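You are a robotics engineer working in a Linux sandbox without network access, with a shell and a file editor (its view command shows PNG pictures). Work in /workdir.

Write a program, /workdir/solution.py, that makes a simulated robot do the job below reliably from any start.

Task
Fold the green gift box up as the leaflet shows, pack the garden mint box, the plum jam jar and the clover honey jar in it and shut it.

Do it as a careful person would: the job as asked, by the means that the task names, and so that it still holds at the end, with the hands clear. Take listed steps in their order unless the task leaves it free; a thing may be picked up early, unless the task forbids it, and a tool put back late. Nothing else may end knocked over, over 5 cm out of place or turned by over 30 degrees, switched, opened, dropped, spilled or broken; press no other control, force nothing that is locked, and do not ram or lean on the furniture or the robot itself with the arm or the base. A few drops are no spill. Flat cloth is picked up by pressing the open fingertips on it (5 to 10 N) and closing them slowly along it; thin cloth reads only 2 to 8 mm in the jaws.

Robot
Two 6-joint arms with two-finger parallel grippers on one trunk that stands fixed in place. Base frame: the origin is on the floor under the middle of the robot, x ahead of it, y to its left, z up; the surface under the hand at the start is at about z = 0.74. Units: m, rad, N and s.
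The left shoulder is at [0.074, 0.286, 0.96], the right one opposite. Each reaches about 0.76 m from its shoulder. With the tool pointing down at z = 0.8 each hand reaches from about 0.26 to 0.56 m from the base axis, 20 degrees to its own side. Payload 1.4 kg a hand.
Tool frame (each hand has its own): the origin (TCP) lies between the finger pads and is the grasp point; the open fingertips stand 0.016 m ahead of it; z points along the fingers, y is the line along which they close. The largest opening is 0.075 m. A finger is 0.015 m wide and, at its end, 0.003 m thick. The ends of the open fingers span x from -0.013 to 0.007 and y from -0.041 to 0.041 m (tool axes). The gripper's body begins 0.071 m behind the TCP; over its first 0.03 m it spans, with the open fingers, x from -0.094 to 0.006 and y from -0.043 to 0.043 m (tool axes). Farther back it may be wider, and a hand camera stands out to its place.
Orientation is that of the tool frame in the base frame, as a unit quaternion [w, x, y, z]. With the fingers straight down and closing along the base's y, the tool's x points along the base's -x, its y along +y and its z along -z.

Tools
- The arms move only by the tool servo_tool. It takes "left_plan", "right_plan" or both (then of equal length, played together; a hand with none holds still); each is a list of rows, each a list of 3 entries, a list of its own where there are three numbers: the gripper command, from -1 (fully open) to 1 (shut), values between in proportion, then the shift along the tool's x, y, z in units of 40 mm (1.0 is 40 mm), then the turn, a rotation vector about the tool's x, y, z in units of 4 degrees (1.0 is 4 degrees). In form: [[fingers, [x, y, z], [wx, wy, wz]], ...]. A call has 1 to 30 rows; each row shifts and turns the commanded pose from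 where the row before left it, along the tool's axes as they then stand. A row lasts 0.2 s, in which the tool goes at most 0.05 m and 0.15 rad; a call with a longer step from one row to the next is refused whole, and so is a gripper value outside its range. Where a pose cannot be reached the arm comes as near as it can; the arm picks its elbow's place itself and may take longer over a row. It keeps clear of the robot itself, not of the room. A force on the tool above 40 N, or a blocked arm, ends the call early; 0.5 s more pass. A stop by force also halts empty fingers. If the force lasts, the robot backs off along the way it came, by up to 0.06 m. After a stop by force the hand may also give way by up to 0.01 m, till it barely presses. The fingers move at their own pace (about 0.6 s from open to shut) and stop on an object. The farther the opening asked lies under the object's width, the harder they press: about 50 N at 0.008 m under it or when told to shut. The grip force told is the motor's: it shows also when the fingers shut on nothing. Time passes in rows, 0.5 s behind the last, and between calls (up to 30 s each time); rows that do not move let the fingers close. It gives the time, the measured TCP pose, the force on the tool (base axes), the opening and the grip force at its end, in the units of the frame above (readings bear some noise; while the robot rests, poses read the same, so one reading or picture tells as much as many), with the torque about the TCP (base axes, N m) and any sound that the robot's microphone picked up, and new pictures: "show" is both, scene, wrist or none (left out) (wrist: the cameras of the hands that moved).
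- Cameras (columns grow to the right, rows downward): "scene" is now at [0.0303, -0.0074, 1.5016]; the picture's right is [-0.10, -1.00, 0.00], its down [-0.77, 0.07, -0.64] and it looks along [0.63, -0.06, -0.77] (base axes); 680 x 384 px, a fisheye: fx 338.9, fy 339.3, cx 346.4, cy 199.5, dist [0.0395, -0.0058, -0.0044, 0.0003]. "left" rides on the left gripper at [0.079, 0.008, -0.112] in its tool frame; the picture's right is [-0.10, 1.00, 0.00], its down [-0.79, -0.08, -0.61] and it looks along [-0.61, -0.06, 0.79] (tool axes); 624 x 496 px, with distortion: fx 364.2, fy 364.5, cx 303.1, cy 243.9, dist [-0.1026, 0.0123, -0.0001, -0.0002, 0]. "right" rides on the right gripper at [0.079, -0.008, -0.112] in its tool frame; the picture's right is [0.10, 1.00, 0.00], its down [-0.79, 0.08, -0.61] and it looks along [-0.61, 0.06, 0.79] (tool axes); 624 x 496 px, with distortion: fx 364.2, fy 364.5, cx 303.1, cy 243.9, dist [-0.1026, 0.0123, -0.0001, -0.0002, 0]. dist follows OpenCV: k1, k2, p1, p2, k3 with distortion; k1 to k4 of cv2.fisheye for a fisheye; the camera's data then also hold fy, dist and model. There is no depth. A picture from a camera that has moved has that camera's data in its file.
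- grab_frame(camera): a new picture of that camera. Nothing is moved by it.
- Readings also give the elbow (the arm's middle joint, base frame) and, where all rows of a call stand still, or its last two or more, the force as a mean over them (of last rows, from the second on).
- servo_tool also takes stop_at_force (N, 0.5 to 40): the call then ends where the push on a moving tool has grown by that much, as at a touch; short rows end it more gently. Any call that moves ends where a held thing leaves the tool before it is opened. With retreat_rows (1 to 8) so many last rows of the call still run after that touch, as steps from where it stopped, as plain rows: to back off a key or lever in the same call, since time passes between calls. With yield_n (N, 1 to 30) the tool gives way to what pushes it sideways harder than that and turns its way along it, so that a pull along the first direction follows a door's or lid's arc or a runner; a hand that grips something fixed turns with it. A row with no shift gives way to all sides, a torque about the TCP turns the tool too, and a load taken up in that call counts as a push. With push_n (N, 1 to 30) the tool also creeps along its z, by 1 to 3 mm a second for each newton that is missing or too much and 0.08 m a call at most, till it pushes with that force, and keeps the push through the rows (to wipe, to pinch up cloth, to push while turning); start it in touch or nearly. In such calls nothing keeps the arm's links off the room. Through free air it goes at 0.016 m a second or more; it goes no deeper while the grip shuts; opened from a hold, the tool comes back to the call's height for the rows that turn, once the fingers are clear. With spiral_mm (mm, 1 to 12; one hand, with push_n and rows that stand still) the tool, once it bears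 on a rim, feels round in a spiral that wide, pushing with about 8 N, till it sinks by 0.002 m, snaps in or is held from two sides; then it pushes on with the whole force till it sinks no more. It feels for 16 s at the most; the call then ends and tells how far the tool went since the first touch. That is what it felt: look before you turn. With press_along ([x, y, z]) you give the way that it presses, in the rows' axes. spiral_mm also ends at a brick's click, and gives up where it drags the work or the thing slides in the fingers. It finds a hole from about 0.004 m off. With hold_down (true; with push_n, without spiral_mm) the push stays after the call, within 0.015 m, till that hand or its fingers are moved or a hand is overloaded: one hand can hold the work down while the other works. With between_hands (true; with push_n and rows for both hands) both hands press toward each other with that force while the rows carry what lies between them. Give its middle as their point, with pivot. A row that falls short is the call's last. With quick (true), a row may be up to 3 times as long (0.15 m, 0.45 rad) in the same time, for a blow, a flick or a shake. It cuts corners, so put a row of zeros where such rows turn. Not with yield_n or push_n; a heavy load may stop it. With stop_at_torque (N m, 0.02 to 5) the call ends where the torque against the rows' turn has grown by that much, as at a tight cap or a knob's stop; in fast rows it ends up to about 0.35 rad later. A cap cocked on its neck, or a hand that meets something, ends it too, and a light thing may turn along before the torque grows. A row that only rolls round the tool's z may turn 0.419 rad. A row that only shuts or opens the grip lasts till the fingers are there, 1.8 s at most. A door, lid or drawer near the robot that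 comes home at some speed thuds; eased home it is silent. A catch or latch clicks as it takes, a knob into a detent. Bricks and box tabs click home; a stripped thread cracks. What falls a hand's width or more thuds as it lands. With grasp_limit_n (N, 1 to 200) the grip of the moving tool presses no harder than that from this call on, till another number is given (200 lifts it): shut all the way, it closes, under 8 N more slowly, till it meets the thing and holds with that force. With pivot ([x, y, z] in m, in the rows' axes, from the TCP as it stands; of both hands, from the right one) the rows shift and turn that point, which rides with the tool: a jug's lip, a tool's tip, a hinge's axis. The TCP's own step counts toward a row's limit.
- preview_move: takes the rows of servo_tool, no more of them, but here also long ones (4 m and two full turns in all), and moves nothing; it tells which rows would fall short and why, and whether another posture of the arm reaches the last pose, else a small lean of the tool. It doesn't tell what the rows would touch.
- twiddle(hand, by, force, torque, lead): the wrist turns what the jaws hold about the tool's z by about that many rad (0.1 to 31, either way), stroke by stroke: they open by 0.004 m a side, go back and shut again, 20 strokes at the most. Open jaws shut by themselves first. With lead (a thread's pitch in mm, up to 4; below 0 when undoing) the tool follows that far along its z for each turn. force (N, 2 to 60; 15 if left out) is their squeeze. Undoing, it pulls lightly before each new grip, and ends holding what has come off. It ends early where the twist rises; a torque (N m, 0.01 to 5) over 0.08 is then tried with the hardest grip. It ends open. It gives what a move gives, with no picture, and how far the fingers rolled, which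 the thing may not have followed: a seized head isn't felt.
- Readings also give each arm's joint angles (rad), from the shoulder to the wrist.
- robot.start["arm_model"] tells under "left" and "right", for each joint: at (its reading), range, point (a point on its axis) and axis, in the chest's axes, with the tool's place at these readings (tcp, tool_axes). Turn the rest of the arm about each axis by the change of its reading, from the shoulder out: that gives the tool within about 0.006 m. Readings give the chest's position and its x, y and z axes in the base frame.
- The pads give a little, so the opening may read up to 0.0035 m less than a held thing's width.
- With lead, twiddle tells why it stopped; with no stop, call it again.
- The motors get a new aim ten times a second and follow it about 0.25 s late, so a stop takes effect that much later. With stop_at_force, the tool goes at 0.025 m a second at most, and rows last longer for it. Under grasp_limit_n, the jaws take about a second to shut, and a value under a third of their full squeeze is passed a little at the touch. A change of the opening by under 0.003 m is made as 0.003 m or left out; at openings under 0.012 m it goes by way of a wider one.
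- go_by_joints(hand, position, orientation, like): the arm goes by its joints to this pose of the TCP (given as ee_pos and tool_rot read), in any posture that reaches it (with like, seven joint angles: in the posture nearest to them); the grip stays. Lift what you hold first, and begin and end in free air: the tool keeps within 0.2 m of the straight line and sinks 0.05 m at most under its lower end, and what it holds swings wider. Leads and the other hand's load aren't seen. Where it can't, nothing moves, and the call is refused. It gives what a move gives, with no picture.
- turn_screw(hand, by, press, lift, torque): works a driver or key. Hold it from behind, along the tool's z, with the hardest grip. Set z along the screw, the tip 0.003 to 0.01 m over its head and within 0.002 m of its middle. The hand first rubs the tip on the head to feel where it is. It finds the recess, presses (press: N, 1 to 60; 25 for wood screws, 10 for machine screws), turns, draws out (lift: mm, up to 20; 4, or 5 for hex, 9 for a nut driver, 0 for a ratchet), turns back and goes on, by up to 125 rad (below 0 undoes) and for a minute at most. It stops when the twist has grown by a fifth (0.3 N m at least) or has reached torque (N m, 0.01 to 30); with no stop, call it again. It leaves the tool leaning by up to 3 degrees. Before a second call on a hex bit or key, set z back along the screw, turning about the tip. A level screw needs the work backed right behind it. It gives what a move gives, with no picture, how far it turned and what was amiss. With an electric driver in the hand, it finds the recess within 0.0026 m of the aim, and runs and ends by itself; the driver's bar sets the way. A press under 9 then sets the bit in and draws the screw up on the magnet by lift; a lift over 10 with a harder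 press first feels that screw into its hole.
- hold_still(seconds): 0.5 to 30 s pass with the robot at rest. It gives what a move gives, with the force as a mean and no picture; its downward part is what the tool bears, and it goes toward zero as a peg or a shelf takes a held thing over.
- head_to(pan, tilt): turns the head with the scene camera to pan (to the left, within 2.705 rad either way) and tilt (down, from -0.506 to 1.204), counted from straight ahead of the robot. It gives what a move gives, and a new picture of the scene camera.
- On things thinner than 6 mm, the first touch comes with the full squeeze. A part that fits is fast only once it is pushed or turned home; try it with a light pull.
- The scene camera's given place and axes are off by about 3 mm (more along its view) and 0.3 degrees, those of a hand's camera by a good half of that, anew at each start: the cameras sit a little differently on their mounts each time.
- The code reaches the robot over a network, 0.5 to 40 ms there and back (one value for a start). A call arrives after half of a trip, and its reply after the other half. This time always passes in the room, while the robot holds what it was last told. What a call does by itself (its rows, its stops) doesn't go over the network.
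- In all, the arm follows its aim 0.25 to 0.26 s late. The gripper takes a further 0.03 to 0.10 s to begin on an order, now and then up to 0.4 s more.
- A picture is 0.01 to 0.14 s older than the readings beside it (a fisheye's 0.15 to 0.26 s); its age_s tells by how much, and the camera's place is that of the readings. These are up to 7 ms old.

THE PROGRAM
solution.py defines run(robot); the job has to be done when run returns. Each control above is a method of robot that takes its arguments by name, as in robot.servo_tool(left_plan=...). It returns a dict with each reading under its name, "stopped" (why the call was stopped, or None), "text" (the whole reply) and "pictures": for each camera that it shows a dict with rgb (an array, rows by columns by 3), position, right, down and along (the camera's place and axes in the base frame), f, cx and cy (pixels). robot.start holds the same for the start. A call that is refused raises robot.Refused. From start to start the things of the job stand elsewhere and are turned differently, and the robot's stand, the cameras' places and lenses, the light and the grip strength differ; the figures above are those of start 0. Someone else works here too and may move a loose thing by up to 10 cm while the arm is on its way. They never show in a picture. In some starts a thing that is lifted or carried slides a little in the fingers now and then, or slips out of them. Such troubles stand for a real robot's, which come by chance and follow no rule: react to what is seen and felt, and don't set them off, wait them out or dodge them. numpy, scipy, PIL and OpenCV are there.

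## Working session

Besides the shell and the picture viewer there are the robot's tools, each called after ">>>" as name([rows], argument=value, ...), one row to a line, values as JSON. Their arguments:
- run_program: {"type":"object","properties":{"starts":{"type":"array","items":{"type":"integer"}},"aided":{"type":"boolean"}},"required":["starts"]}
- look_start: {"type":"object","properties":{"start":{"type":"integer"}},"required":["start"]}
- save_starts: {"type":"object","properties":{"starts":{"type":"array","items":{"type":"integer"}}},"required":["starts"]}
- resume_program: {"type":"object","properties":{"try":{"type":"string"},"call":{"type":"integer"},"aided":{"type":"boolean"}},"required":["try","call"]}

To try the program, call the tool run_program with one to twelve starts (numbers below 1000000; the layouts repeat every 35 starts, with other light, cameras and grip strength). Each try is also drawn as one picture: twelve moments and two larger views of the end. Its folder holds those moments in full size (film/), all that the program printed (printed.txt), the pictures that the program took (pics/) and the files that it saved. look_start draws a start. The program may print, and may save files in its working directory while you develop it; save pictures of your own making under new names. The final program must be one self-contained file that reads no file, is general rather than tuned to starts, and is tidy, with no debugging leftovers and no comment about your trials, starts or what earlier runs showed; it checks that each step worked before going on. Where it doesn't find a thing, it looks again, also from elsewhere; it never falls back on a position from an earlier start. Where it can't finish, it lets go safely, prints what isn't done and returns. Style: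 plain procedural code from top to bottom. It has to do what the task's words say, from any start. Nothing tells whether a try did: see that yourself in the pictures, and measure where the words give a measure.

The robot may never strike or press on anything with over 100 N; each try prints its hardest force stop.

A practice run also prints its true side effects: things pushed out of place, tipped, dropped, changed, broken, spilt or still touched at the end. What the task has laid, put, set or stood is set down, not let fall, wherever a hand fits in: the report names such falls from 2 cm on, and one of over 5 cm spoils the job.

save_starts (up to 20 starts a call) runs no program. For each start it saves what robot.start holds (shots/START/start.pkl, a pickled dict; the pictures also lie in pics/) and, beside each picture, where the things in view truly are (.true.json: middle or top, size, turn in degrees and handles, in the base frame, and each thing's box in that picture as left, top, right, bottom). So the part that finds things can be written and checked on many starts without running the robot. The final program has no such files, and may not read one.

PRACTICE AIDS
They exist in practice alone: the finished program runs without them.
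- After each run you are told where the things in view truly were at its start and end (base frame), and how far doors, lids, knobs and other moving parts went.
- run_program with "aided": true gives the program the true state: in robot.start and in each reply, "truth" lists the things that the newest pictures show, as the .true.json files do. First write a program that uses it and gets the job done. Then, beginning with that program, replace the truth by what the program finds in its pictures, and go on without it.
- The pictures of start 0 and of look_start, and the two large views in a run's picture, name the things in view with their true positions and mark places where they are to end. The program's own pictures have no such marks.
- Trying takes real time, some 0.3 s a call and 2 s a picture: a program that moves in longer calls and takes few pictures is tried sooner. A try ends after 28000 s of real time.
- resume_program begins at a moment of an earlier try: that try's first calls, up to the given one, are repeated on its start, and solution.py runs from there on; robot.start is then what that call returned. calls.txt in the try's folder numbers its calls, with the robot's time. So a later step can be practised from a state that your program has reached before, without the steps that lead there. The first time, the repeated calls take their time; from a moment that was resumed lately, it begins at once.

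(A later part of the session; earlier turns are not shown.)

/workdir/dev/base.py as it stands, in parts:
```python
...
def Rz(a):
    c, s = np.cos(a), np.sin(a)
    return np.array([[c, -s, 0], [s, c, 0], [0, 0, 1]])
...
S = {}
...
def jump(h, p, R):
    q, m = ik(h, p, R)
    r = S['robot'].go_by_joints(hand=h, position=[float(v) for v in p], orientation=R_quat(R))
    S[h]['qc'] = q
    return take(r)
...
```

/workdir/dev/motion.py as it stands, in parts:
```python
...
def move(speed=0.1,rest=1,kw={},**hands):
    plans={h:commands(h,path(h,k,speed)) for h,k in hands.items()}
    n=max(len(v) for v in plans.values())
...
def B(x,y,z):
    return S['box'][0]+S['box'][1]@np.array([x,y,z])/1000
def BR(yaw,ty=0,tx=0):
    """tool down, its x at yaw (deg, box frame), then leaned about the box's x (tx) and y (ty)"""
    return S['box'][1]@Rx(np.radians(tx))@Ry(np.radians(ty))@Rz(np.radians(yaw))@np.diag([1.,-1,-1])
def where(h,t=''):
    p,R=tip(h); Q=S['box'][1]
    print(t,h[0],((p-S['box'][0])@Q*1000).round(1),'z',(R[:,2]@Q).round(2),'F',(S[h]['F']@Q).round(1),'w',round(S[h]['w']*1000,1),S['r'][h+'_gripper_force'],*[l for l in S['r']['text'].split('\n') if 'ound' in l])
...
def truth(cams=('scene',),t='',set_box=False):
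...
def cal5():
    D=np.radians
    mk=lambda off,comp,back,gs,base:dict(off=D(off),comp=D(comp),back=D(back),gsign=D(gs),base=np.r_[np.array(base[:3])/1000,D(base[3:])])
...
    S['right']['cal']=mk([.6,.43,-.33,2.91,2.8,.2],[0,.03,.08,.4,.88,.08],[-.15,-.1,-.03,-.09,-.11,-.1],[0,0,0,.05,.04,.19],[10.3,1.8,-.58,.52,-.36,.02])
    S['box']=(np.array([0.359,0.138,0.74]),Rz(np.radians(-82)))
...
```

View /workdir/dev/t.jpg

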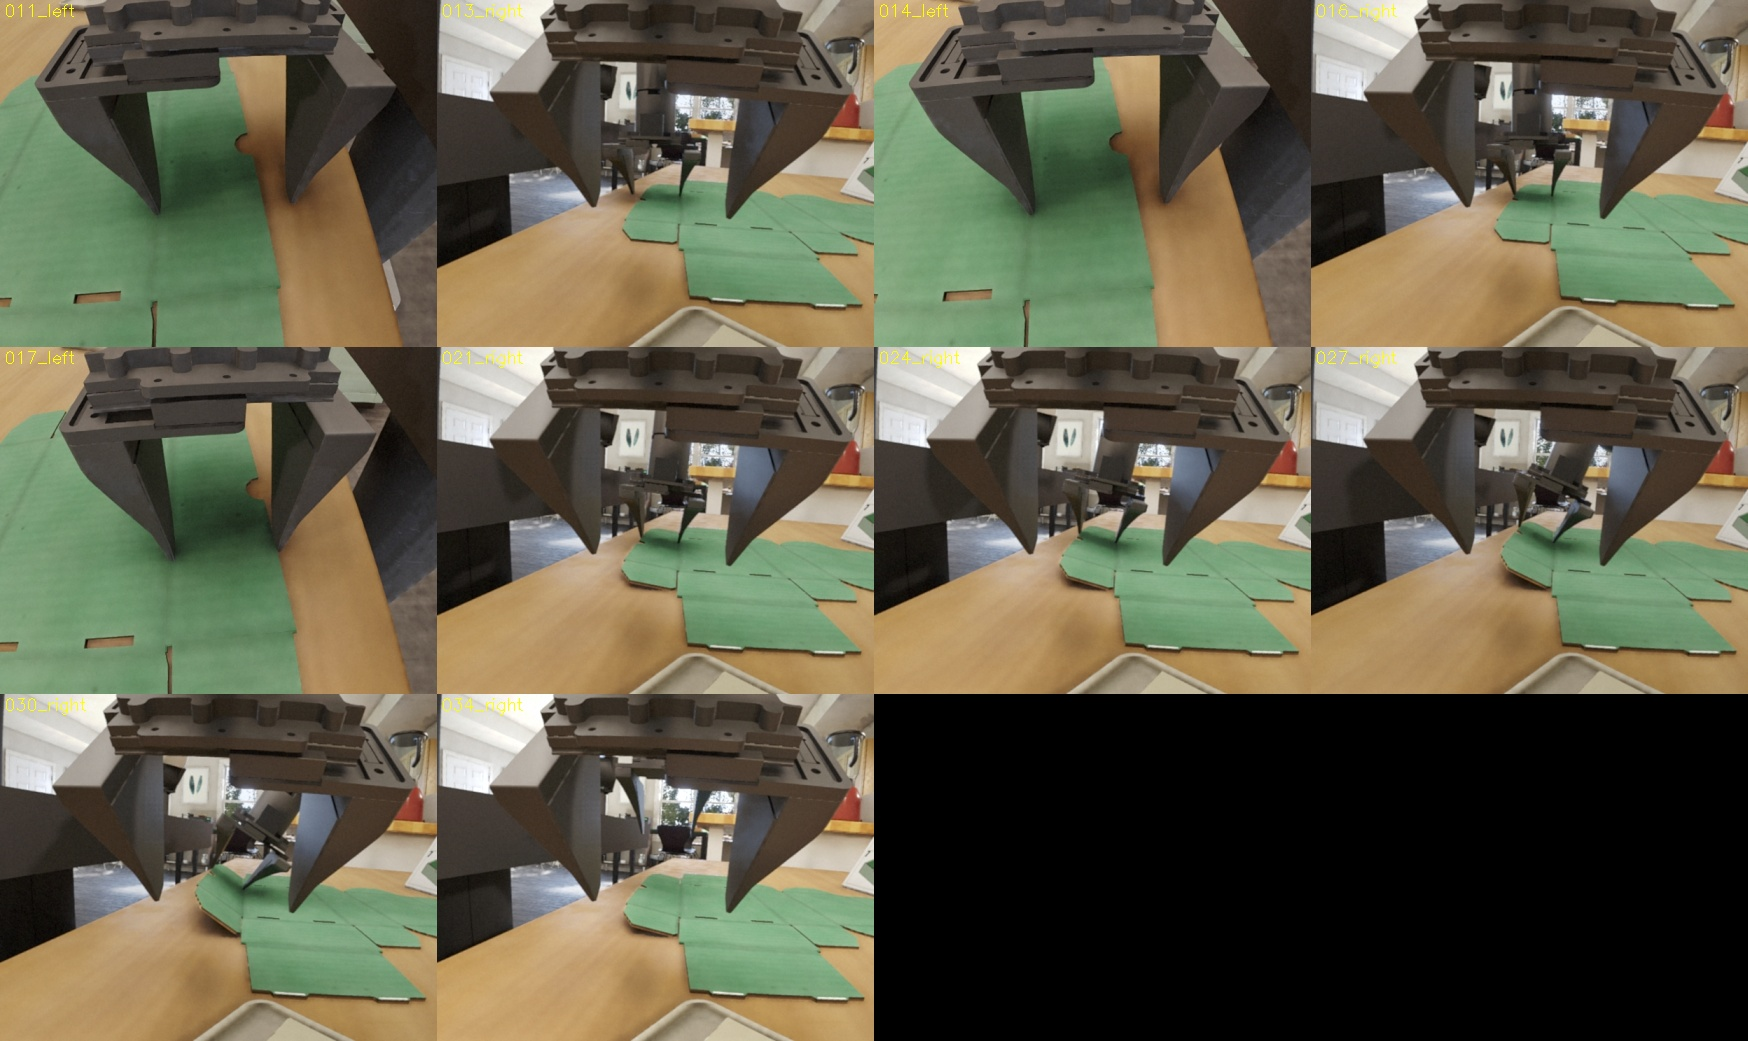

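```bash
cd /workdir/dev
cat > e5.py <<'E'
def main(robot):
    cal5(); S['box']=(np.array([0.357,0.137,0.74]),Rz(np.radians(-82)))
    robot.servo_tool(left_plan=[[-1,[0,0,0],[0,0,0]]],grasp_limit_n=200)
    jump('left',B(-60,-110,110),BR(180)); jump('right',B(150,30,100),BR(0,ty=30))
    R=BR(0,ty=30)
    move(right=[(B(60,35,40),R,0),(B(60,35,10),R,0)])
    move(right=[(B(60,35,3),R,0,[0,0,-15])],speed=0.03); where('right','hold')
    R=BR(180,tx=15)
    def arc(a,r): return B(-50,-59-r*np.cos(np.radians(a)),1.5+r*np.sin(np.radians(a)))
    def out(a,r,d): return arc(a,r)+S['box'][1]@[0,-np.sin(np.radians(a))*d/1000,-np.cos(np.radians(a))*d/1000]
    move(left=[(B(-50,-135,40),R,0),(B(-50,-135,4),R,0)]); where('left')
    move(left=[(B(-50,-118,4),R,0)],speed=0.05); where('left')
    truth(('right',))
    keys=[(out(a,r,8),R,0) for a,r in((20,52),(30,50),(40,48),(50,46),(60,45))]
    move(left=keys,speed=0.05); where('left'); truth(('right',))
    move(left=[(out(15,75,8),R,0)]); truth(('right',),'rel')
    for top in (90,110,130,150):
        keys=[(out(a,45,5),R if a<=90 else BR(180,tx=15+min(a-90,25)*0),0) for a in range(40,top+1,10)]
        move(left=keys,speed=0.06,rest=2); where('left'); truth(('right',))
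        move(left=[k for k in keys[::-1]]+[(out(25,70,8),R,0)],speed=0.1); truth(('right',),'rel')
    robot.hold_still(seconds=20); truth(('right','scene'),'wait')
E
./mk e5.py; tail -3 ../runs/007*/calls.txt
```

```text
32 28.6 s grab_frame
33 39.1 s hold_still
34 39.1 s grab_frame
```

>>> resume_program(try="007_start5", call=34, aided=true)

```text
start 5: the program ran to its end; ended at 96 s after 31 calls; force stops 0; side effects: gift box is still touched; picture: runs/008_start5/film.png
truly, at the start (base frame, m): green gift box middle [0.359, 0.138, 0.741], turned -82.0 degrees; garden mint box middle [0.359, -0.195, 0.758], turned 62.0 degrees; green gift box inside top [0.363, 0.138, 0.743], turned -82.0 degrees; plum jam jar middle [0.505, -0.274, 0.764], turned 62.0 degrees; clover honey jar middle [0.432, -0.234, 0.764], turned 62.0 degrees; green gift box front wall middle [0.27, 0.125, 0.741], turned to 0.0 degrees (shut 90.0, open 0.0); green gift box right front ear middle [0.288, 0.005, 0.741], turned to -0.0 degrees (shut 90.0, open 0.0); green gift box right outer wall middle [0.378, 0.009, 0.741], turned to -0.0 degrees (shut 90.0, open 0.0); green gift box right wall top middle [0.383, -0.026, 0.741], turned to 0.0 degrees (shut 90.0, open 0.0); green gift box back wall middle [0.449, 0.151, 0.741], turned to -0.0 degrees (shut 90.0, open 0.0); preserves tray middle [0.43, -0.233, 0.745], turned 62.0 degrees; green gift box right back ear middle [0.465, 0.03, 0.741], turned to 0.0 degrees (shut 90.0, open 0.0); green gift box right inner wall middle [0.388, -0.06, 0.741], turned to 0.0 degrees (shut 90.0, open 0.0); green gift box left front ear middle [0.253, 0.245, 0.741], turned to -0.0 degrees (shut 90.0, open 0.0); green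 gift box left outer wall middle [0.34, 0.266, 0.741], turned to -0.0 degrees (shut 90.0, open 0.0); green gift box left back ear middle [0.43, 0.27, 0.741], turned to 0.0 degrees (shut 90.0, open 0.0)
truly, at the end (base frame, m): green gift box middle [0.357, 0.137, 0.741], turned -82.0 degrees; garden mint box middle [0.359, -0.195, 0.758], turned 62.0 degrees; green gift box inside top [0.361, 0.137, 0.743], turned -82.0 degrees; plum jam jar middle [0.505, -0.274, 0.764], turned 62.0 degrees; clover honey jar middle [0.432, -0.234, 0.764], turned 62.0 degrees; green gift box right outer wall middle [0.376, 0.008, 0.742], turned to 0.0 degrees (shut 90.0, open 0.0); green gift box right back ear middle [0.463, 0.03, 0.742], turned to 0.0 degrees (shut 90.0, open 0.0); green gift box back wall middle [0.447, 0.15, 0.741], turned to 0.0 degrees (shut 90.0, open 0.0); green gift box right wall top middle [0.382, -0.026, 0.742], turned to -0.0 degrees (shut 90.0, open 0.0); green gift box front wall middle [0.269, 0.124, 0.747], turned to 10.3 degrees (shut 90.0, open 0.0); green gift box left front ear middle [0.252, 0.244, 0.747], turned to 0.0 degrees (shut 90.0, open 0.0); green gift box right front ear middle [0.287, 0.004, 0.747], turned to 0.0 degrees (shut 90.0, open 0.0); green gift box right inner wall middle [0.387, -0.06, 0.742], turned to -0.0 degrees (shut 90.0, open 0.0); green gift box right lid wing middle [0.552, 0.054, 0.742], turned to 0.0 degrees (shut 90.0, open 0.0); green gift box lid middle [0.535, 0.163, 0.741], turned to -0.0 degrees (shut 90.0, open 0.0); green gift box left outer wall middle [0.338, 0.265, 0.742], turned to 0.0 degrees (shut 90.0, open 0.0)
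truly, parts that move: green gift box front wall turns from 90 (shut) to 0 (open) degrees: 0 at the start, 0 to 32.4 on the way, 10.3 at the end; green gift box right front ear turns from 90 (shut) to 0 (open) degrees: -0 at the start, -0 to -0 on the way, 0 at the end; green gift box right outer wall turns from 90 (shut) to 0 (open) degrees: -0 at the start, -0 to -0 on the way, 0 at the end; green gift box right wall top turns from 90 (shut) to 0 (open) degrees: 0 at the start, 0 to 0 on the way, -0 at the end; green gift box back wall turns from 90 (shut) to 0 (open) degrees: -0 at the start, -0 to -0 on the way, 0 at the end; green gift box right back ear turns from 90 (shut) to 0 (open) degrees: 0 at the start, 0 to 0 on the way, 0 at the end; green gift box right inner wall turns from 90 (shut) to 0 (open) degrees: 0 at the start, 0 to 0 on the way, -0 at the end; green gift box left front ear turns from 90 (shut) to 0 (open) degrees: -0 at the start, -0 to -0 on the way, 0 at the end
```

```bash
cd /workdir/dev; ./pr 008; python3 sh.py 008 right 4 0.7 1 100
```

```text
== /workdir/runs/008_start5
hold r [64.5 28.1 1.8] z [-0.49 -0.01 -0.87] F [0.1 -1. 16.8] w 0.0 38.7
 l [-55.6 -131.7 55.8] z [-0. 0.16 -0.99] F [-0.7 0.5 1.1] w 18.4 0.0
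 l [-49.8 -109.2 52.9] z [0.01 0.18 -0.98] F [-0.3 -1.8 1.] w 0.0 37.4
 T #8 ([0.357, 0.137, 0.741], -82.0, 0) B=0 F=10 lfe=0 lid=0 low=0 rbe=0 rfe=0 riw=0 rlw=0 row=0 rwt=0
 l [-48.9 -74. 85.8] z [0.01 0.19 -0.98] F [-0.3 -0.7 -1.2] w 0.0 37.5
 T #10 ([0.357, 0.137, 0.741], -82.0, 0) B=0 F=10 lfe=0 lid=0 low=0 rbe=0 rfe=0 riw=0 rlw=0 row=0 rwt=0
 T rel #12 ([0.357, 0.137, 0.741], -82.0, 0) B=0 F=10 lfe=0 lid=0 low=0 rbe=0 rfe=0 riw=0 rlw=0 row=0 rwt=0
 l [-51.2 -52.5 91.2] z [-0. 0.18 -0.98] F [-1.5 -1.8 -0.4] w 0.0 37.9
 T #14 ([0.357, 0.137, 0.741], -82.0, 0) B=0 F=10 lfe=0 low=0 lwt=0 rbe=0 rfe=0 riw=0 rlw=0 row=0 rwt=0
 T rel #16 ([0.357, 0.137, 0.741], -82.0, 0) B=0 F=10 lfe=0 lid=0 low=0 rbe=0 rfe=0 riw=0 rlw=0 row=0 rwt=0
 l [-49.5 -35.6 90.1] z [0.01 0.18 -0.98] F [-1.4 -1.6 0.3] w 0.0 37.7
 T #18 ([0.357, 0.137, 0.741], -82.0, 0) B=0 F=10 lfe=0 low=0 lwt=0 rbe=0 rfe=0 riw=0 rlw=0 row=0 rwt=0
 T rel #20 ([0.357, 0.137, 0.741], -82.0, 0) B=0 F=10 lfe=0 lid=0 low=0 rbe=0 rfe=0 riw=0 rlw=0 row=0 rwt=0
 l [-50.5 -24.5 81.3] z [0. 0.18 -0.98] F [-1.2 -1.9 -0.1] w 0.0 37.6
 T #22 ([0.357, 0.137, 0.741], -82.0, 0) B=0 F=10 lfe=0 low=0 lwt=0 rbe=0 rfe=0 riw=0 rlw=0 row=0 rwt=0
 T rel #24 ([0.357, 0.137, 0.741], -82.0, 0) B=0 F=10 lfe=0 lid=0 low=0 rbe=0 rfe=0 riw=0 rlw=0 row=0 rwt=0
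 l [-50.9 -12.4 70.4] z [0. 0.18 -0.98] F [-1.3 -2. 0.2] w 0.0 37.5
 T #26 ([0.357, 0.137, 0.741], -82.0, 0) B=0 F=10 lbe=0 lfe=0 low=0 lwt=0 rbe=0 rfe=0 riw=0 row=0 rwt=0
 T rel #28 ([0.357, 0.137, 0.741], -82.0, 0) B=0 F=10 lfe=0 lid=0 low=0 rbe=0 rfe=0 riw=0 rlw=0 row=0 rwt=0
 T wait #31 ([0.357, 0.137, 0.741], -82.0, 0) B=0 F=10 lfe=0 lid=0 low=0 rbe=0 rfe=0 riw=0 rlw=0 row=0 rwt=0
```

View /workdir/dev/t.jpg

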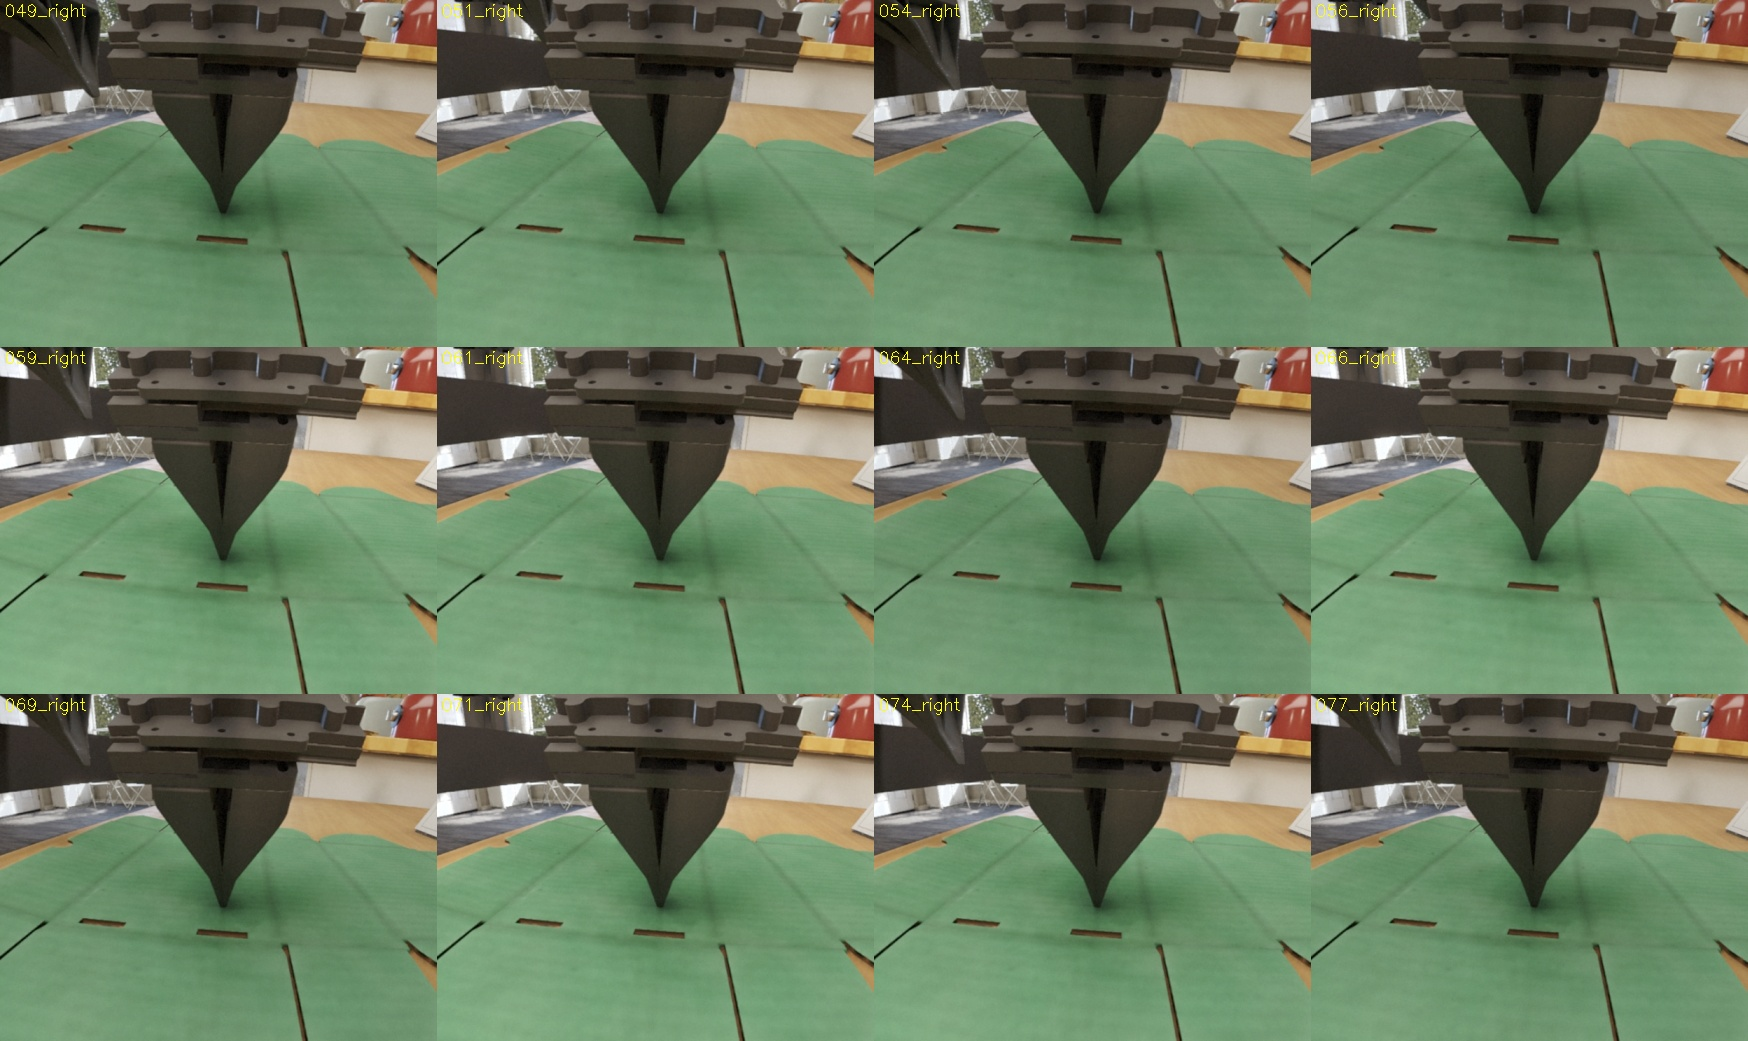

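```bash
cd /workdir; ls; ls dev runs
```

```text
__pycache__
dev
pics
runs
shots
solution.py
start0
dev:
an1.py
an2.py
an3.py
an4.py
ba.py
base.py
blank0.py
blank1.py
cal.pkl
cal2.pkl
cam.py
e1.py
e2.py
e3.py
e4.py
e5.py
kin.py
lg.py
lib0.py
m0.jpg
m1.jpg
m2.jpg
m3.jpg
mk
mont.py
mont2.py
motion.py
ortho.png
pr
sh.py
t.jpg
t.png
t2.png

runs:
003_start5
004_start5
005_start4
005_start5
006_start5
007_start5
008_start5
```

```bash
cd /workdir/dev; cat base.py; echo -------; cat motion.py; echo ------; cat e4.py; echo -----; cat e5.py; cat mk pr sh.py
```

```text
import numpy as np, cv2, json, pickle, time
from scipy.spatial.transform import Rotation as Rot

def quat_R(q):
    return Rot.from_quat([q[1], q[2], q[3], q[0]]).as_matrix()
def R_quat(R):
    q = Rot.from_matrix(R).as_quat()
    return [float(q[3]), float(q[0]), float(q[1]), float(q[2])]
def rot(axis, deg):
    return Rot.from_rotvec(np.radians(deg) * np.array(axis, float) / np.linalg.norm(axis)).as_matrix()
def Rx(a):
    c, s = np.cos(a), np.sin(a)
    return np.array([[1, 0, 0], [0, c, -s], [0, s, c]])
def Ry(a):
    c, s = np.cos(a), np.sin(a)
    return np.array([[c, 0, s], [0, 1, 0], [-s, 0, c]])
def Rz(a):
    c, s = np.cos(a), np.sin(a)
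    return np.array([[c, -s, 0], [s, c, 0], [0, 0, 1]])
DOWN = np.diag([-1.0, 1.0, -1.0])
SIDE = {'left': 1, 'right': -1}
QLO = np.array([-2.58, -1.535, 0.035, -1.535, -1.535, -2.059])
QHI = np.array([2.58, 2.059, 3.054, 1.535, 1.535, 2.059])

def joints(h, a):
    s = -SIDE[h]
    return np.array([s * a[0], a[1], a[3], a[4], s * (a[5] - np.pi / 2), s * a[6]])
def fk(h, q):
    R = Rz(q[0]); p = np.array([0.06, 0.3 * SIDE[h], 0.96]) + R @ [0.02, 0, 0]
    R = R @ Ry(q[1]); p = p + R @ [0, 0, 0.264]
    R = R @ Ry(q[2]); p = p + R @ [-0.06, 0, 0.245]
    R = R @ Ry(q[3]); p = p + R @ [0, 0, 0.074]
    R = R @ Rx(q[4]) @ Rz(q[5])
    return p + R @ [0.044, 0, 0.1663], R
def ik(h, p, R):
    w = np.asarray(p) - R @ [0.044, 0, 0.1663] - [0.06, 0.3 * SIDE[h], 0.96]
    q1 = np.arctan2(w[1], w[0])
    M = Rz(-q1) @ R
    q5 = np.arcsin(np.clip(-M[1, 2], -1, 1)); phi = np.arctan2(M[0, 2], M[2, 2]) % (2 * np.pi); q6 = np.arctan2(M[1, 0], M[1, 1])
    r = np.hypot(w[0], w[1]) - 0.02 - 0.074 * np.sin(phi); z = w[2] - 0.074 * np.cos(phi)
    a, b = 0.264, np.hypot(0.06, 0.245)
    c = (r * r + z * z - a * a - b * b) / (2 * a * b)
    e = np.arccos(np.clip(c, -1, 1))
    q2 = np.arctan2(r, z) - np.arctan2(b * np.sin(e), a + b * np.cos(e))
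    q3 = e + np.arctan2(0.06, 0.245)
    q = np.array([q1, q2, q3, phi - q2 - q3, q5, q6])
    return q, min(np.min(q - QLO), np.min(QHI - q), (1 - c) * 3)

class Log:
    """development only: keeps every reply"""
    def __init__(s, robot):
        s.r = robot; s.start = robot.start; s.Refused = robot.Refused; s.log = []; s.n = 0
        s.keep('start', {}, robot.start)
    def keep(s, name, kw, r):
        d = {k: v for k, v in r.items() if k != 'pictures'}
        d['pictures'] = {c: {k: (v if k != 'rgb' else cv2.imencode('.jpg', v[:, :, ::-1], [1, 97])[1]) for k, v in p.items()} for c, p in (r.get('pictures') or {}).items()}
        s.log.append((s.n, name, kw, d))
    def __getattr__(s, name):
        def f(**kw):
            s.n += 1
            r = getattr(s.r, name)(**kw)
            s.keep(name, kw, r)
            return r
        return f
    def save(s):
        pickle.dump(s.log, open('log.pkl', 'wb'))

DEAD = np.array([0.007, 0.025, 0.018, 0.015, 0.008, 0.015])
S = {}
def take(r):
    for h in SIDE:
        S[h]['q'] = joints(h, r[h + '_joint angles'])
        S[h]['F'] = np.array(r.get(h + '_mean force', r[h + '_wrist_force']))
        S[h]['w'] = r[h + '_width']
    S['r'] = r
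    return r
def init(robot):
    S['robot'] = robot
    for h in SIDE:
        S[h] = {'g': -1.0}
    take(robot.start)
    for h in SIDE:
        S[h]['qc'] = S[h]['q'].copy()
def jump(h, p, R):
    q, m = ik(h, p, R)
    r = S['robot'].go_by_joints(hand=h, position=[float(v) for v in p], orientation=R_quat(R))
    S[h]['qc'] = q
    return take(r)
def send(plans, **kw):
    """plans: hand -> list of (qc, grip)"""
    n = max(len(v) for v in plans.values())
    for i in range(0, n, 30):
        arg = {}
        for h, plan in plans.items():
            plan = (plan + [plan[-1]] * n)[i:min(n, i + 30)]
            p, R = fk(h, S[h]['qc']); rows = []
            for qc, g in plan:
                p2, R2 = fk(h, qc)
                rows.append([float(g), [float(v) for v in R.T @ (p2 - p) / 0.04], [float(v) for v in Rot.from_matrix(R.T @ R2).as_rotvec() / np.radians(4)]])
                p, R = p2, R2
            arg[h + '_plan'] = rows
            S[h]['qc'], S[h]['g'] = plan[-1][0].copy(), plan[-1][1]
        r = take(S['robot'].servo_tool(**arg, **kw))
        if r['stopped']:
            print('STOPPED', r['stopped'])
            break
    return r
def jline(h, q, g=None, dp=0.04, da=0.12):
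    """commanded joints from the present command to q"""
    q0 = S[h]['qc']; g = S[h]['g'] if g is None else g
    for n in range(1, 200):
        qs = [q0 + (q - q0) * (i / n) for i in range(n + 1)]
        ps = [fk(h, v) for v in qs]
        if all(np.linalg.norm(a[0] - b[0]) <= dp and Rot.from_matrix(a[1].T @ b[1]).magnitude() <= da for a, b in zip(ps, ps[1:])):
            return [(v, g) for v in qs[1:]]
-------

# ---- true pose of a hand
def rv(x):
    return Rot.from_rotvec(x).as_matrix()
def frames(h,q):
    R=Rz(q[0]); p=np.array([0.06,0.3*SIDE[h],0.96]); P=[p]; A=[R[:,2]]; p=p+R@[0.02,0,0]
    for j,link in ((1,[0,0,0.264]),(2,[-0.06,0,0.245]),(3,[0,0,0.074])):
        P.append(p); A.append(R[:,1]); R=R@Ry(q[j]); p=p+R@link
    P.append(p); A.append(R[:,0]); R=R@Rx(q[4]); P.append(p); A.append(R[:,2]); R=R@Rz(q[5])
    return np.array(P),np.array(A),R
def gravity(h,q):
    P,A,R=frames(h,q); w=P[5]
    C=np.array([(P[1]+P[2])/2,(P[2]+P[3])/2,(P[3]+w)/2,w,w+R@[0.005,0,0.09]]); m=np.array([1.47,0.98,0.47,0.4,0.55])*9.81
    out=np.zeros(6)
    for j in range(1,6):
        d=((C[j-1:]-P[j])*m[j-1:,None]).sum(0); out[j]=-d[1]*A[j,0]+d[0]*A[j,1]
    return out
def true_pose(h,q,s=None):
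    c=S[h]['cal']; g=gravity(h,q)
    q=q+c['off']+c['comp']*g+c['gsign']*np.tanh(g/0.1)+(0 if s is None else c['back']*s)
    p,R=fk(h,q); b=np.array([0.06,0.3*SIDE[h],0.9]); Q=rv(c['base'][3:])
    return Q@(p-b)+b+c['base'][:3],Q@R
def read_for(h,p,R):
    c=S[h]['cal']; b=np.array([0.06,0.3*SIDE[h],0.9]); Q=rv(c['base'][3:])
    q,m=ik(h,Q.T@(p-b-c['base'][:3])+b,Q.T@R); g=gravity(h,q)
    return q-c['off']-c['comp']*g-c['gsign']*np.tanh(g/0.1),m
TIP=np.array([0.0,0,0.016])
KP=np.array([80,80,80,20,10,10.])
DEAD=np.array([0.009,0.022,0.018,0.018,0.016,0.016])
def tip(h):
    p,R=true_pose(h,S[h]['q']); return p+R@TIP,R
def gw(w): return float(np.clip(1-2*w/0.075,-1,1))
def path(h,keys,speed=0.1):
    """keys: (tip position, R, width[, force]) -> list of (q, grip, force)"""
    p0,R0=S[h].get('aim') or tip(h); w0=(1-S[h]['g'])*0.0375; F0=S[h].get('Fa',np.zeros(3)); out=[]
    for k in keys:
        p,R,w=k[:3]; p=np.asarray(p,float); F=np.asarray(k[3],float) if len(k)>3 else np.zeros(3); w=w0 if w is None else w
        v=Rot.from_matrix(R0.T@R).as_rotvec()
        n=int(max(1,np.ceil(np.linalg.norm(p-p0)/(speed*0.2)),np.ceil(np.linalg.norm(v)/min(0.08,speed*1.2)),np.ceil(np.linalg.norm(F-F0)/5)))
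        for i in range(1,n+1):
            t=i/n; Ri=R0@rv(v*t); pi=p0+(p-p0)*t
            q,m=read_for(h,pi-Ri@TIP,Ri)
            if m<0: print('UNREACHABLE',h,pi.round(3),q.round(2))
            out.append((q,gw(w0+(w-w0)*t),F0+(F-F0)*t,pi))
        p0,R0,w0,F0=p,R,w,F
    S[h]['aim']=(p0,R0); S[h]['Fa']=F0
    return out
def commands(h,pth):
    qe=S[h]['q'].copy(); lead=S[h].get('lead',np.zeros(6)).copy(); out=[]; qp=S[h].get('qp',qe)
    for q,g,F,pt in pth:
        d=q-qe; go=np.abs(d)>0.002
        if np.any(F):
            lead=DEAD*np.tanh((q-qp)/0.008); qe=q.copy()
        else:
            lead=np.where(go,np.sign(d)*DEAD,lead); qe=np.where(go,q,qe)
        qp=q
        P,A,R=frames(h,q); push=np.cross(A,pt-P)@F/KP
        qc=np.clip(q+lead+push,QLO,QHI)
        qprev=out[-1][0] if out else S[h]['qc']
        a,b=fk(h,qprev),fk(h,qc)
        n=int(np.ceil(max(np.linalg.norm(a[0]-b[0])/0.048,Rot.from_matrix(a[1].T@b[1]).magnitude()/0.145,1e-9)))
        out+=[(qprev+(qc-qprev)*(i+1)/n,g) for i in range(n)]
    S[h]['lead']=lead; S[h]['qp']=qp
    return out
def move(speed=0.1,rest=1,kw={},**hands):
    plans={h:commands(h,path(h,k,speed)) for h,k in hands.items()}
    n=max(len(v) for v in plans.values())
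    return send({h:v+[v[-1]]*(n-len(v)+rest) for h,v in plans.items()},**kw)
def travel(h,p,R,w=None):
    q,m=read_for(h,np.asarray(p)-R@TIP,R)
    if m<0: print('UNREACHABLE',h,p,q.round(2))
    S[h]['lead']=DEAD*np.sign(q-S[h]['q']); S[h]['aim']=(np.asarray(p,float),R); S[h]['Fa']=np.zeros(3)
    pl=jline(h,q+S[h]['lead'],None if w is None else gw(w))
    return send({h:pl+[pl[-1]]})
def B(x,y,z):
    return S['box'][0]+S['box'][1]@np.array([x,y,z])/1000
def BR(yaw,ty=0,tx=0):
    """tool down, its x at yaw (deg, box frame), then leaned about the box's x (tx) and y (ty)"""
    return S['box'][1]@Rx(np.radians(tx))@Ry(np.radians(ty))@Rz(np.radians(yaw))@np.diag([1.,-1,-1])
def where(h,t=''):
    p,R=tip(h); Q=S['box'][1]
    print(t,h[0],((p-S['box'][0])@Q*1000).round(1),'z',(R[:,2]@Q).round(2),'F',(S[h]['F']@Q).round(1),'w',round(S[h]['w']*1000,1),S['r'][h+'_gripper_force'],*[l for l in S['r']['text'].split('\n') if 'ound' in l])
SHORT={'front wall':'F','back wall':'B','lid':'lid','tuck flap':'tuck'}
def truth(cams=('scene',),t='',set_box=False):
    th={}
    for c in cams:
        r=S['robot'].grab_frame(camera=c)
        for x in r.get('truth',[]): th[x['name'].replace('green gift box','').strip()]=x
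    a={SHORT.get(k,''.join(w[0] for w in k.split())):round(v['now']) for k,v in th.items() if 'now' in v}
    b=th.get('')
    print('  T',t,'#%d'%S['robot'].n,b and (b['centre'],b['yaw'],b['tilt']),' '.join('%s=%d'%kv for kv in sorted(a.items())))
    if set_box and b: S['box']=(np.array([*b['centre'][:2],0.74]),Rz(np.radians(b['yaw'])))
    return a
def cal5():
    D=np.radians
    mk=lambda off,comp,back,gs,base:dict(off=D(off),comp=D(comp),back=D(back),gsign=D(gs),base=np.r_[np.array(base[:3])/1000,D(base[3:])])
    S['left']['cal']=mk([0.14,-0.54,0.25,-0.84,1.15,1.69],[0,.07,-.1,.34,-.14,.17],[-.1,-.05,-.03,-.07,-.11,-.11],[0,-.01,0,.13,.11,.42],[-4.4,.8,-1.5,.36,-.63,.01])
    S['right']['cal']=mk([.6,.43,-.33,2.91,2.8,.2],[0,.03,.08,.4,.88,.08],[-.15,-.1,-.03,-.09,-.11,-.1],[0,0,0,.05,.04,.19],[10.3,1.8,-.58,.52,-.36,.02])
    S['box']=(np.array([0.359,0.138,0.74]),Rz(np.radians(-82)))
np.set_printoptions(suppress=True,linewidth=200)
def run(robot):
    robot=Log(robot)
    init(robot)
    import sys,traceback
    old=sys.stdout; sys.stdout=open('out.txt','w')
    try: main(robot)
    except Exception: traceback.print_exc(file=sys.stdout); traceback.print_exc(file=old)
    finally:
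        robot.save(); sys.stdout.close(); sys.stdout=old
------
def main(robot):
    cal5()
    jump('right',[0.25,-0.35,0.95],DOWN); jump('left',[0.33,0.2,0.95],DOWN)
    take(robot.head_to(pan=0.3,tilt=1.1))
    travel('right',B(220,-70,60),BR(0,ty=45),0.075)
    def pose(y,a,z=3,w=0.075,F=None):
        # inner finger tip at (y,z), hand leaned by a towards the inside
        k=(B(-40,y,z)+S['box'][1]@Rx(np.radians(-a))@[0,-w/2,0],BR(180,tx=-a),w)
        return k if F is None else k+([0,0,-F],)
    travel('left',*pose(-60,-8,50))
    move(left=[pose(-60,-8,16)]); where('left','near')
    move(left=[pose(-60,-8,10.5,F=3)],speed=0.03); where('left','table')
    move(left=[pose(-45,-8,10.5,F=3)],speed=0.03); where('left','slid')
    truth(('scene','left'),set_box=True)
    y=((tip('left')[0]-S['box'][0])@S['box'][1])[1]*1000+37.5
    move(left=[pose(y,-2,3,F=3),pose(y,-1,3,F=15)],speed=0.03); where('left','press')
    truth(('right','left'))
    k=pose(y,-1,3,F=15)
    move(left=[(k[0],k[1],0.0,k[3])],rest=4,kw=dict(grasp_limit_n=6)); where('left','squeeze')
    truth(('right','left'))
    for a in (4,10,20,30):
        k=pose(y,a,3,w=S['left']['w'],F=15)
        move(left=[(k[0],k[1],0.0,k[3])],speed=0.03,rest=2); where('left','tilt')
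        truth(('scene','right'))
    move(left=[(S['left']['aim'][0],S['left']['aim'][1],0.075)],speed=0.05,rest=3); move(left=[(B(-40,-89,90),BR(180),0.075)])
    truth(('scene','right'))
    robot.hold_still(seconds=10)
    truth(('scene',))
-----
def main(robot):
    cal5(); S['box']=(np.array([0.357,0.137,0.74]),Rz(np.radians(-82)))
    robot.servo_tool(left_plan=[[-1,[0,0,0],[0,0,0]]],grasp_limit_n=200)
    jump('left',B(-60,-110,110),BR(180)); jump('right',B(150,30,100),BR(0,ty=30))
    R=BR(0,ty=30)
    move(right=[(B(60,35,40),R,0),(B(60,35,10),R,0)])
    move(right=[(B(60,35,3),R,0,[0,0,-15])],speed=0.03); where('right','hold')
    R=BR(180,tx=15)
    def arc(a,r): return B(-50,-59-r*np.cos(np.radians(a)),1.5+r*np.sin(np.radians(a)))
    def out(a,r,d): return arc(a,r)+S['box'][1]@[0,-np.sin(np.radians(a))*d/1000,-np.cos(np.radians(a))*d/1000]
    move(left=[(B(-50,-135,40),R,0),(B(-50,-135,4),R,0)]); where('left')
    move(left=[(B(-50,-118,4),R,0)],speed=0.05); where('left')
    truth(('right',))
    keys=[(out(a,r,8),R,0) for a,r in((20,52),(30,50),(40,48),(50,46),(60,45))]
    move(left=keys,speed=0.05); where('left'); truth(('right',))
    move(left=[(out(15,75,8),R,0)]); truth(('right',),'rel')
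    for top in (90,110,130,150):
        keys=[(out(a,45,5),R if a<=90 else BR(180,tx=15+min(a-90,25)*0),0) for a in range(40,top+1,10)]
        move(left=keys,speed=0.06,rest=2); where('left'); truth(('right',))
        move(left=[k for k in keys[::-1]]+[(out(25,70,8),R,0)],speed=0.1); truth(('right',),'rel')
    robot.hold_still(seconds=20); truth(('right','scene'),'wait')
#!/bin/sh
cd /workdir/dev; cat base.py motion.py "$@" > ../solution.py; python3 -m py_compile ../solution.py
#!/bin/sh
for d in $(ls -d /workdir/runs/$1*); do echo "== $d"; grep -v '^\.\.\.\.' $d/out.txt | sed 's/  */ /g; s/\[ /[/g; s/ \]/]/g' | cut -c1-${W:-220}; done
import sys,glob,cv2,numpy as np,os,re
# usage: sh.py run cam cols scale [first last]
run=sorted(glob.glob('/workdir/runs/'+sys.argv[1]+'*'))[-1]
cams=sys.argv[2].split(','); n=int(sys.argv[3]); k=float(sys.argv[4])
fs=sorted([f for f in glob.glob(run+'/pics/*.png') if any(f.endswith(c+'.png') for c in cams)],key=lambda f:int(os.path.basename(f).split('_')[0]))
num=lambda f:int(os.path.basename(f).split('_')[0])
if len(sys.argv)>5:
    if ',' in sys.argv[5]: fs=[f for f in fs if str(num(f)) in sys.argv[5].split(',')]
    else: fs=[f for f in fs if int(sys.argv[5])<=num(f)<=int(sys.argv[6])]
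ims=[]
for f in fs:
    im=cv2.imread(f)
    if 'scene' in f:
        x,y,w=[int(v) for v in os.environ.get('CROP','160,90,370').split(',')]
        im=cv2.resize(im[y:y+int(w*496/624),x:x+w],(624,496),interpolation=cv2.INTER_CUBIC)
    else: im=im[::-1,::-1]
    im=cv2.resize((255*(im/255.)**0.75).astype(np.uint8),None,fx=k,fy=k,interpolation=cv2.INTER_AREA if k<1 else cv2.INTER_CUBIC)
    cv2.putText(im,os.path.basename(f)[:-4],(4,16),0,0.55,(0,255,255),1); ims.append(im)
while len(ims)%n: ims.append(ims[0]*0)
cv2.imwrite('/workdir/dev/t.jpg',np.vstack([np.hstack(ims[i:i+n]) for i in range(0,len(ims),n)]))
```

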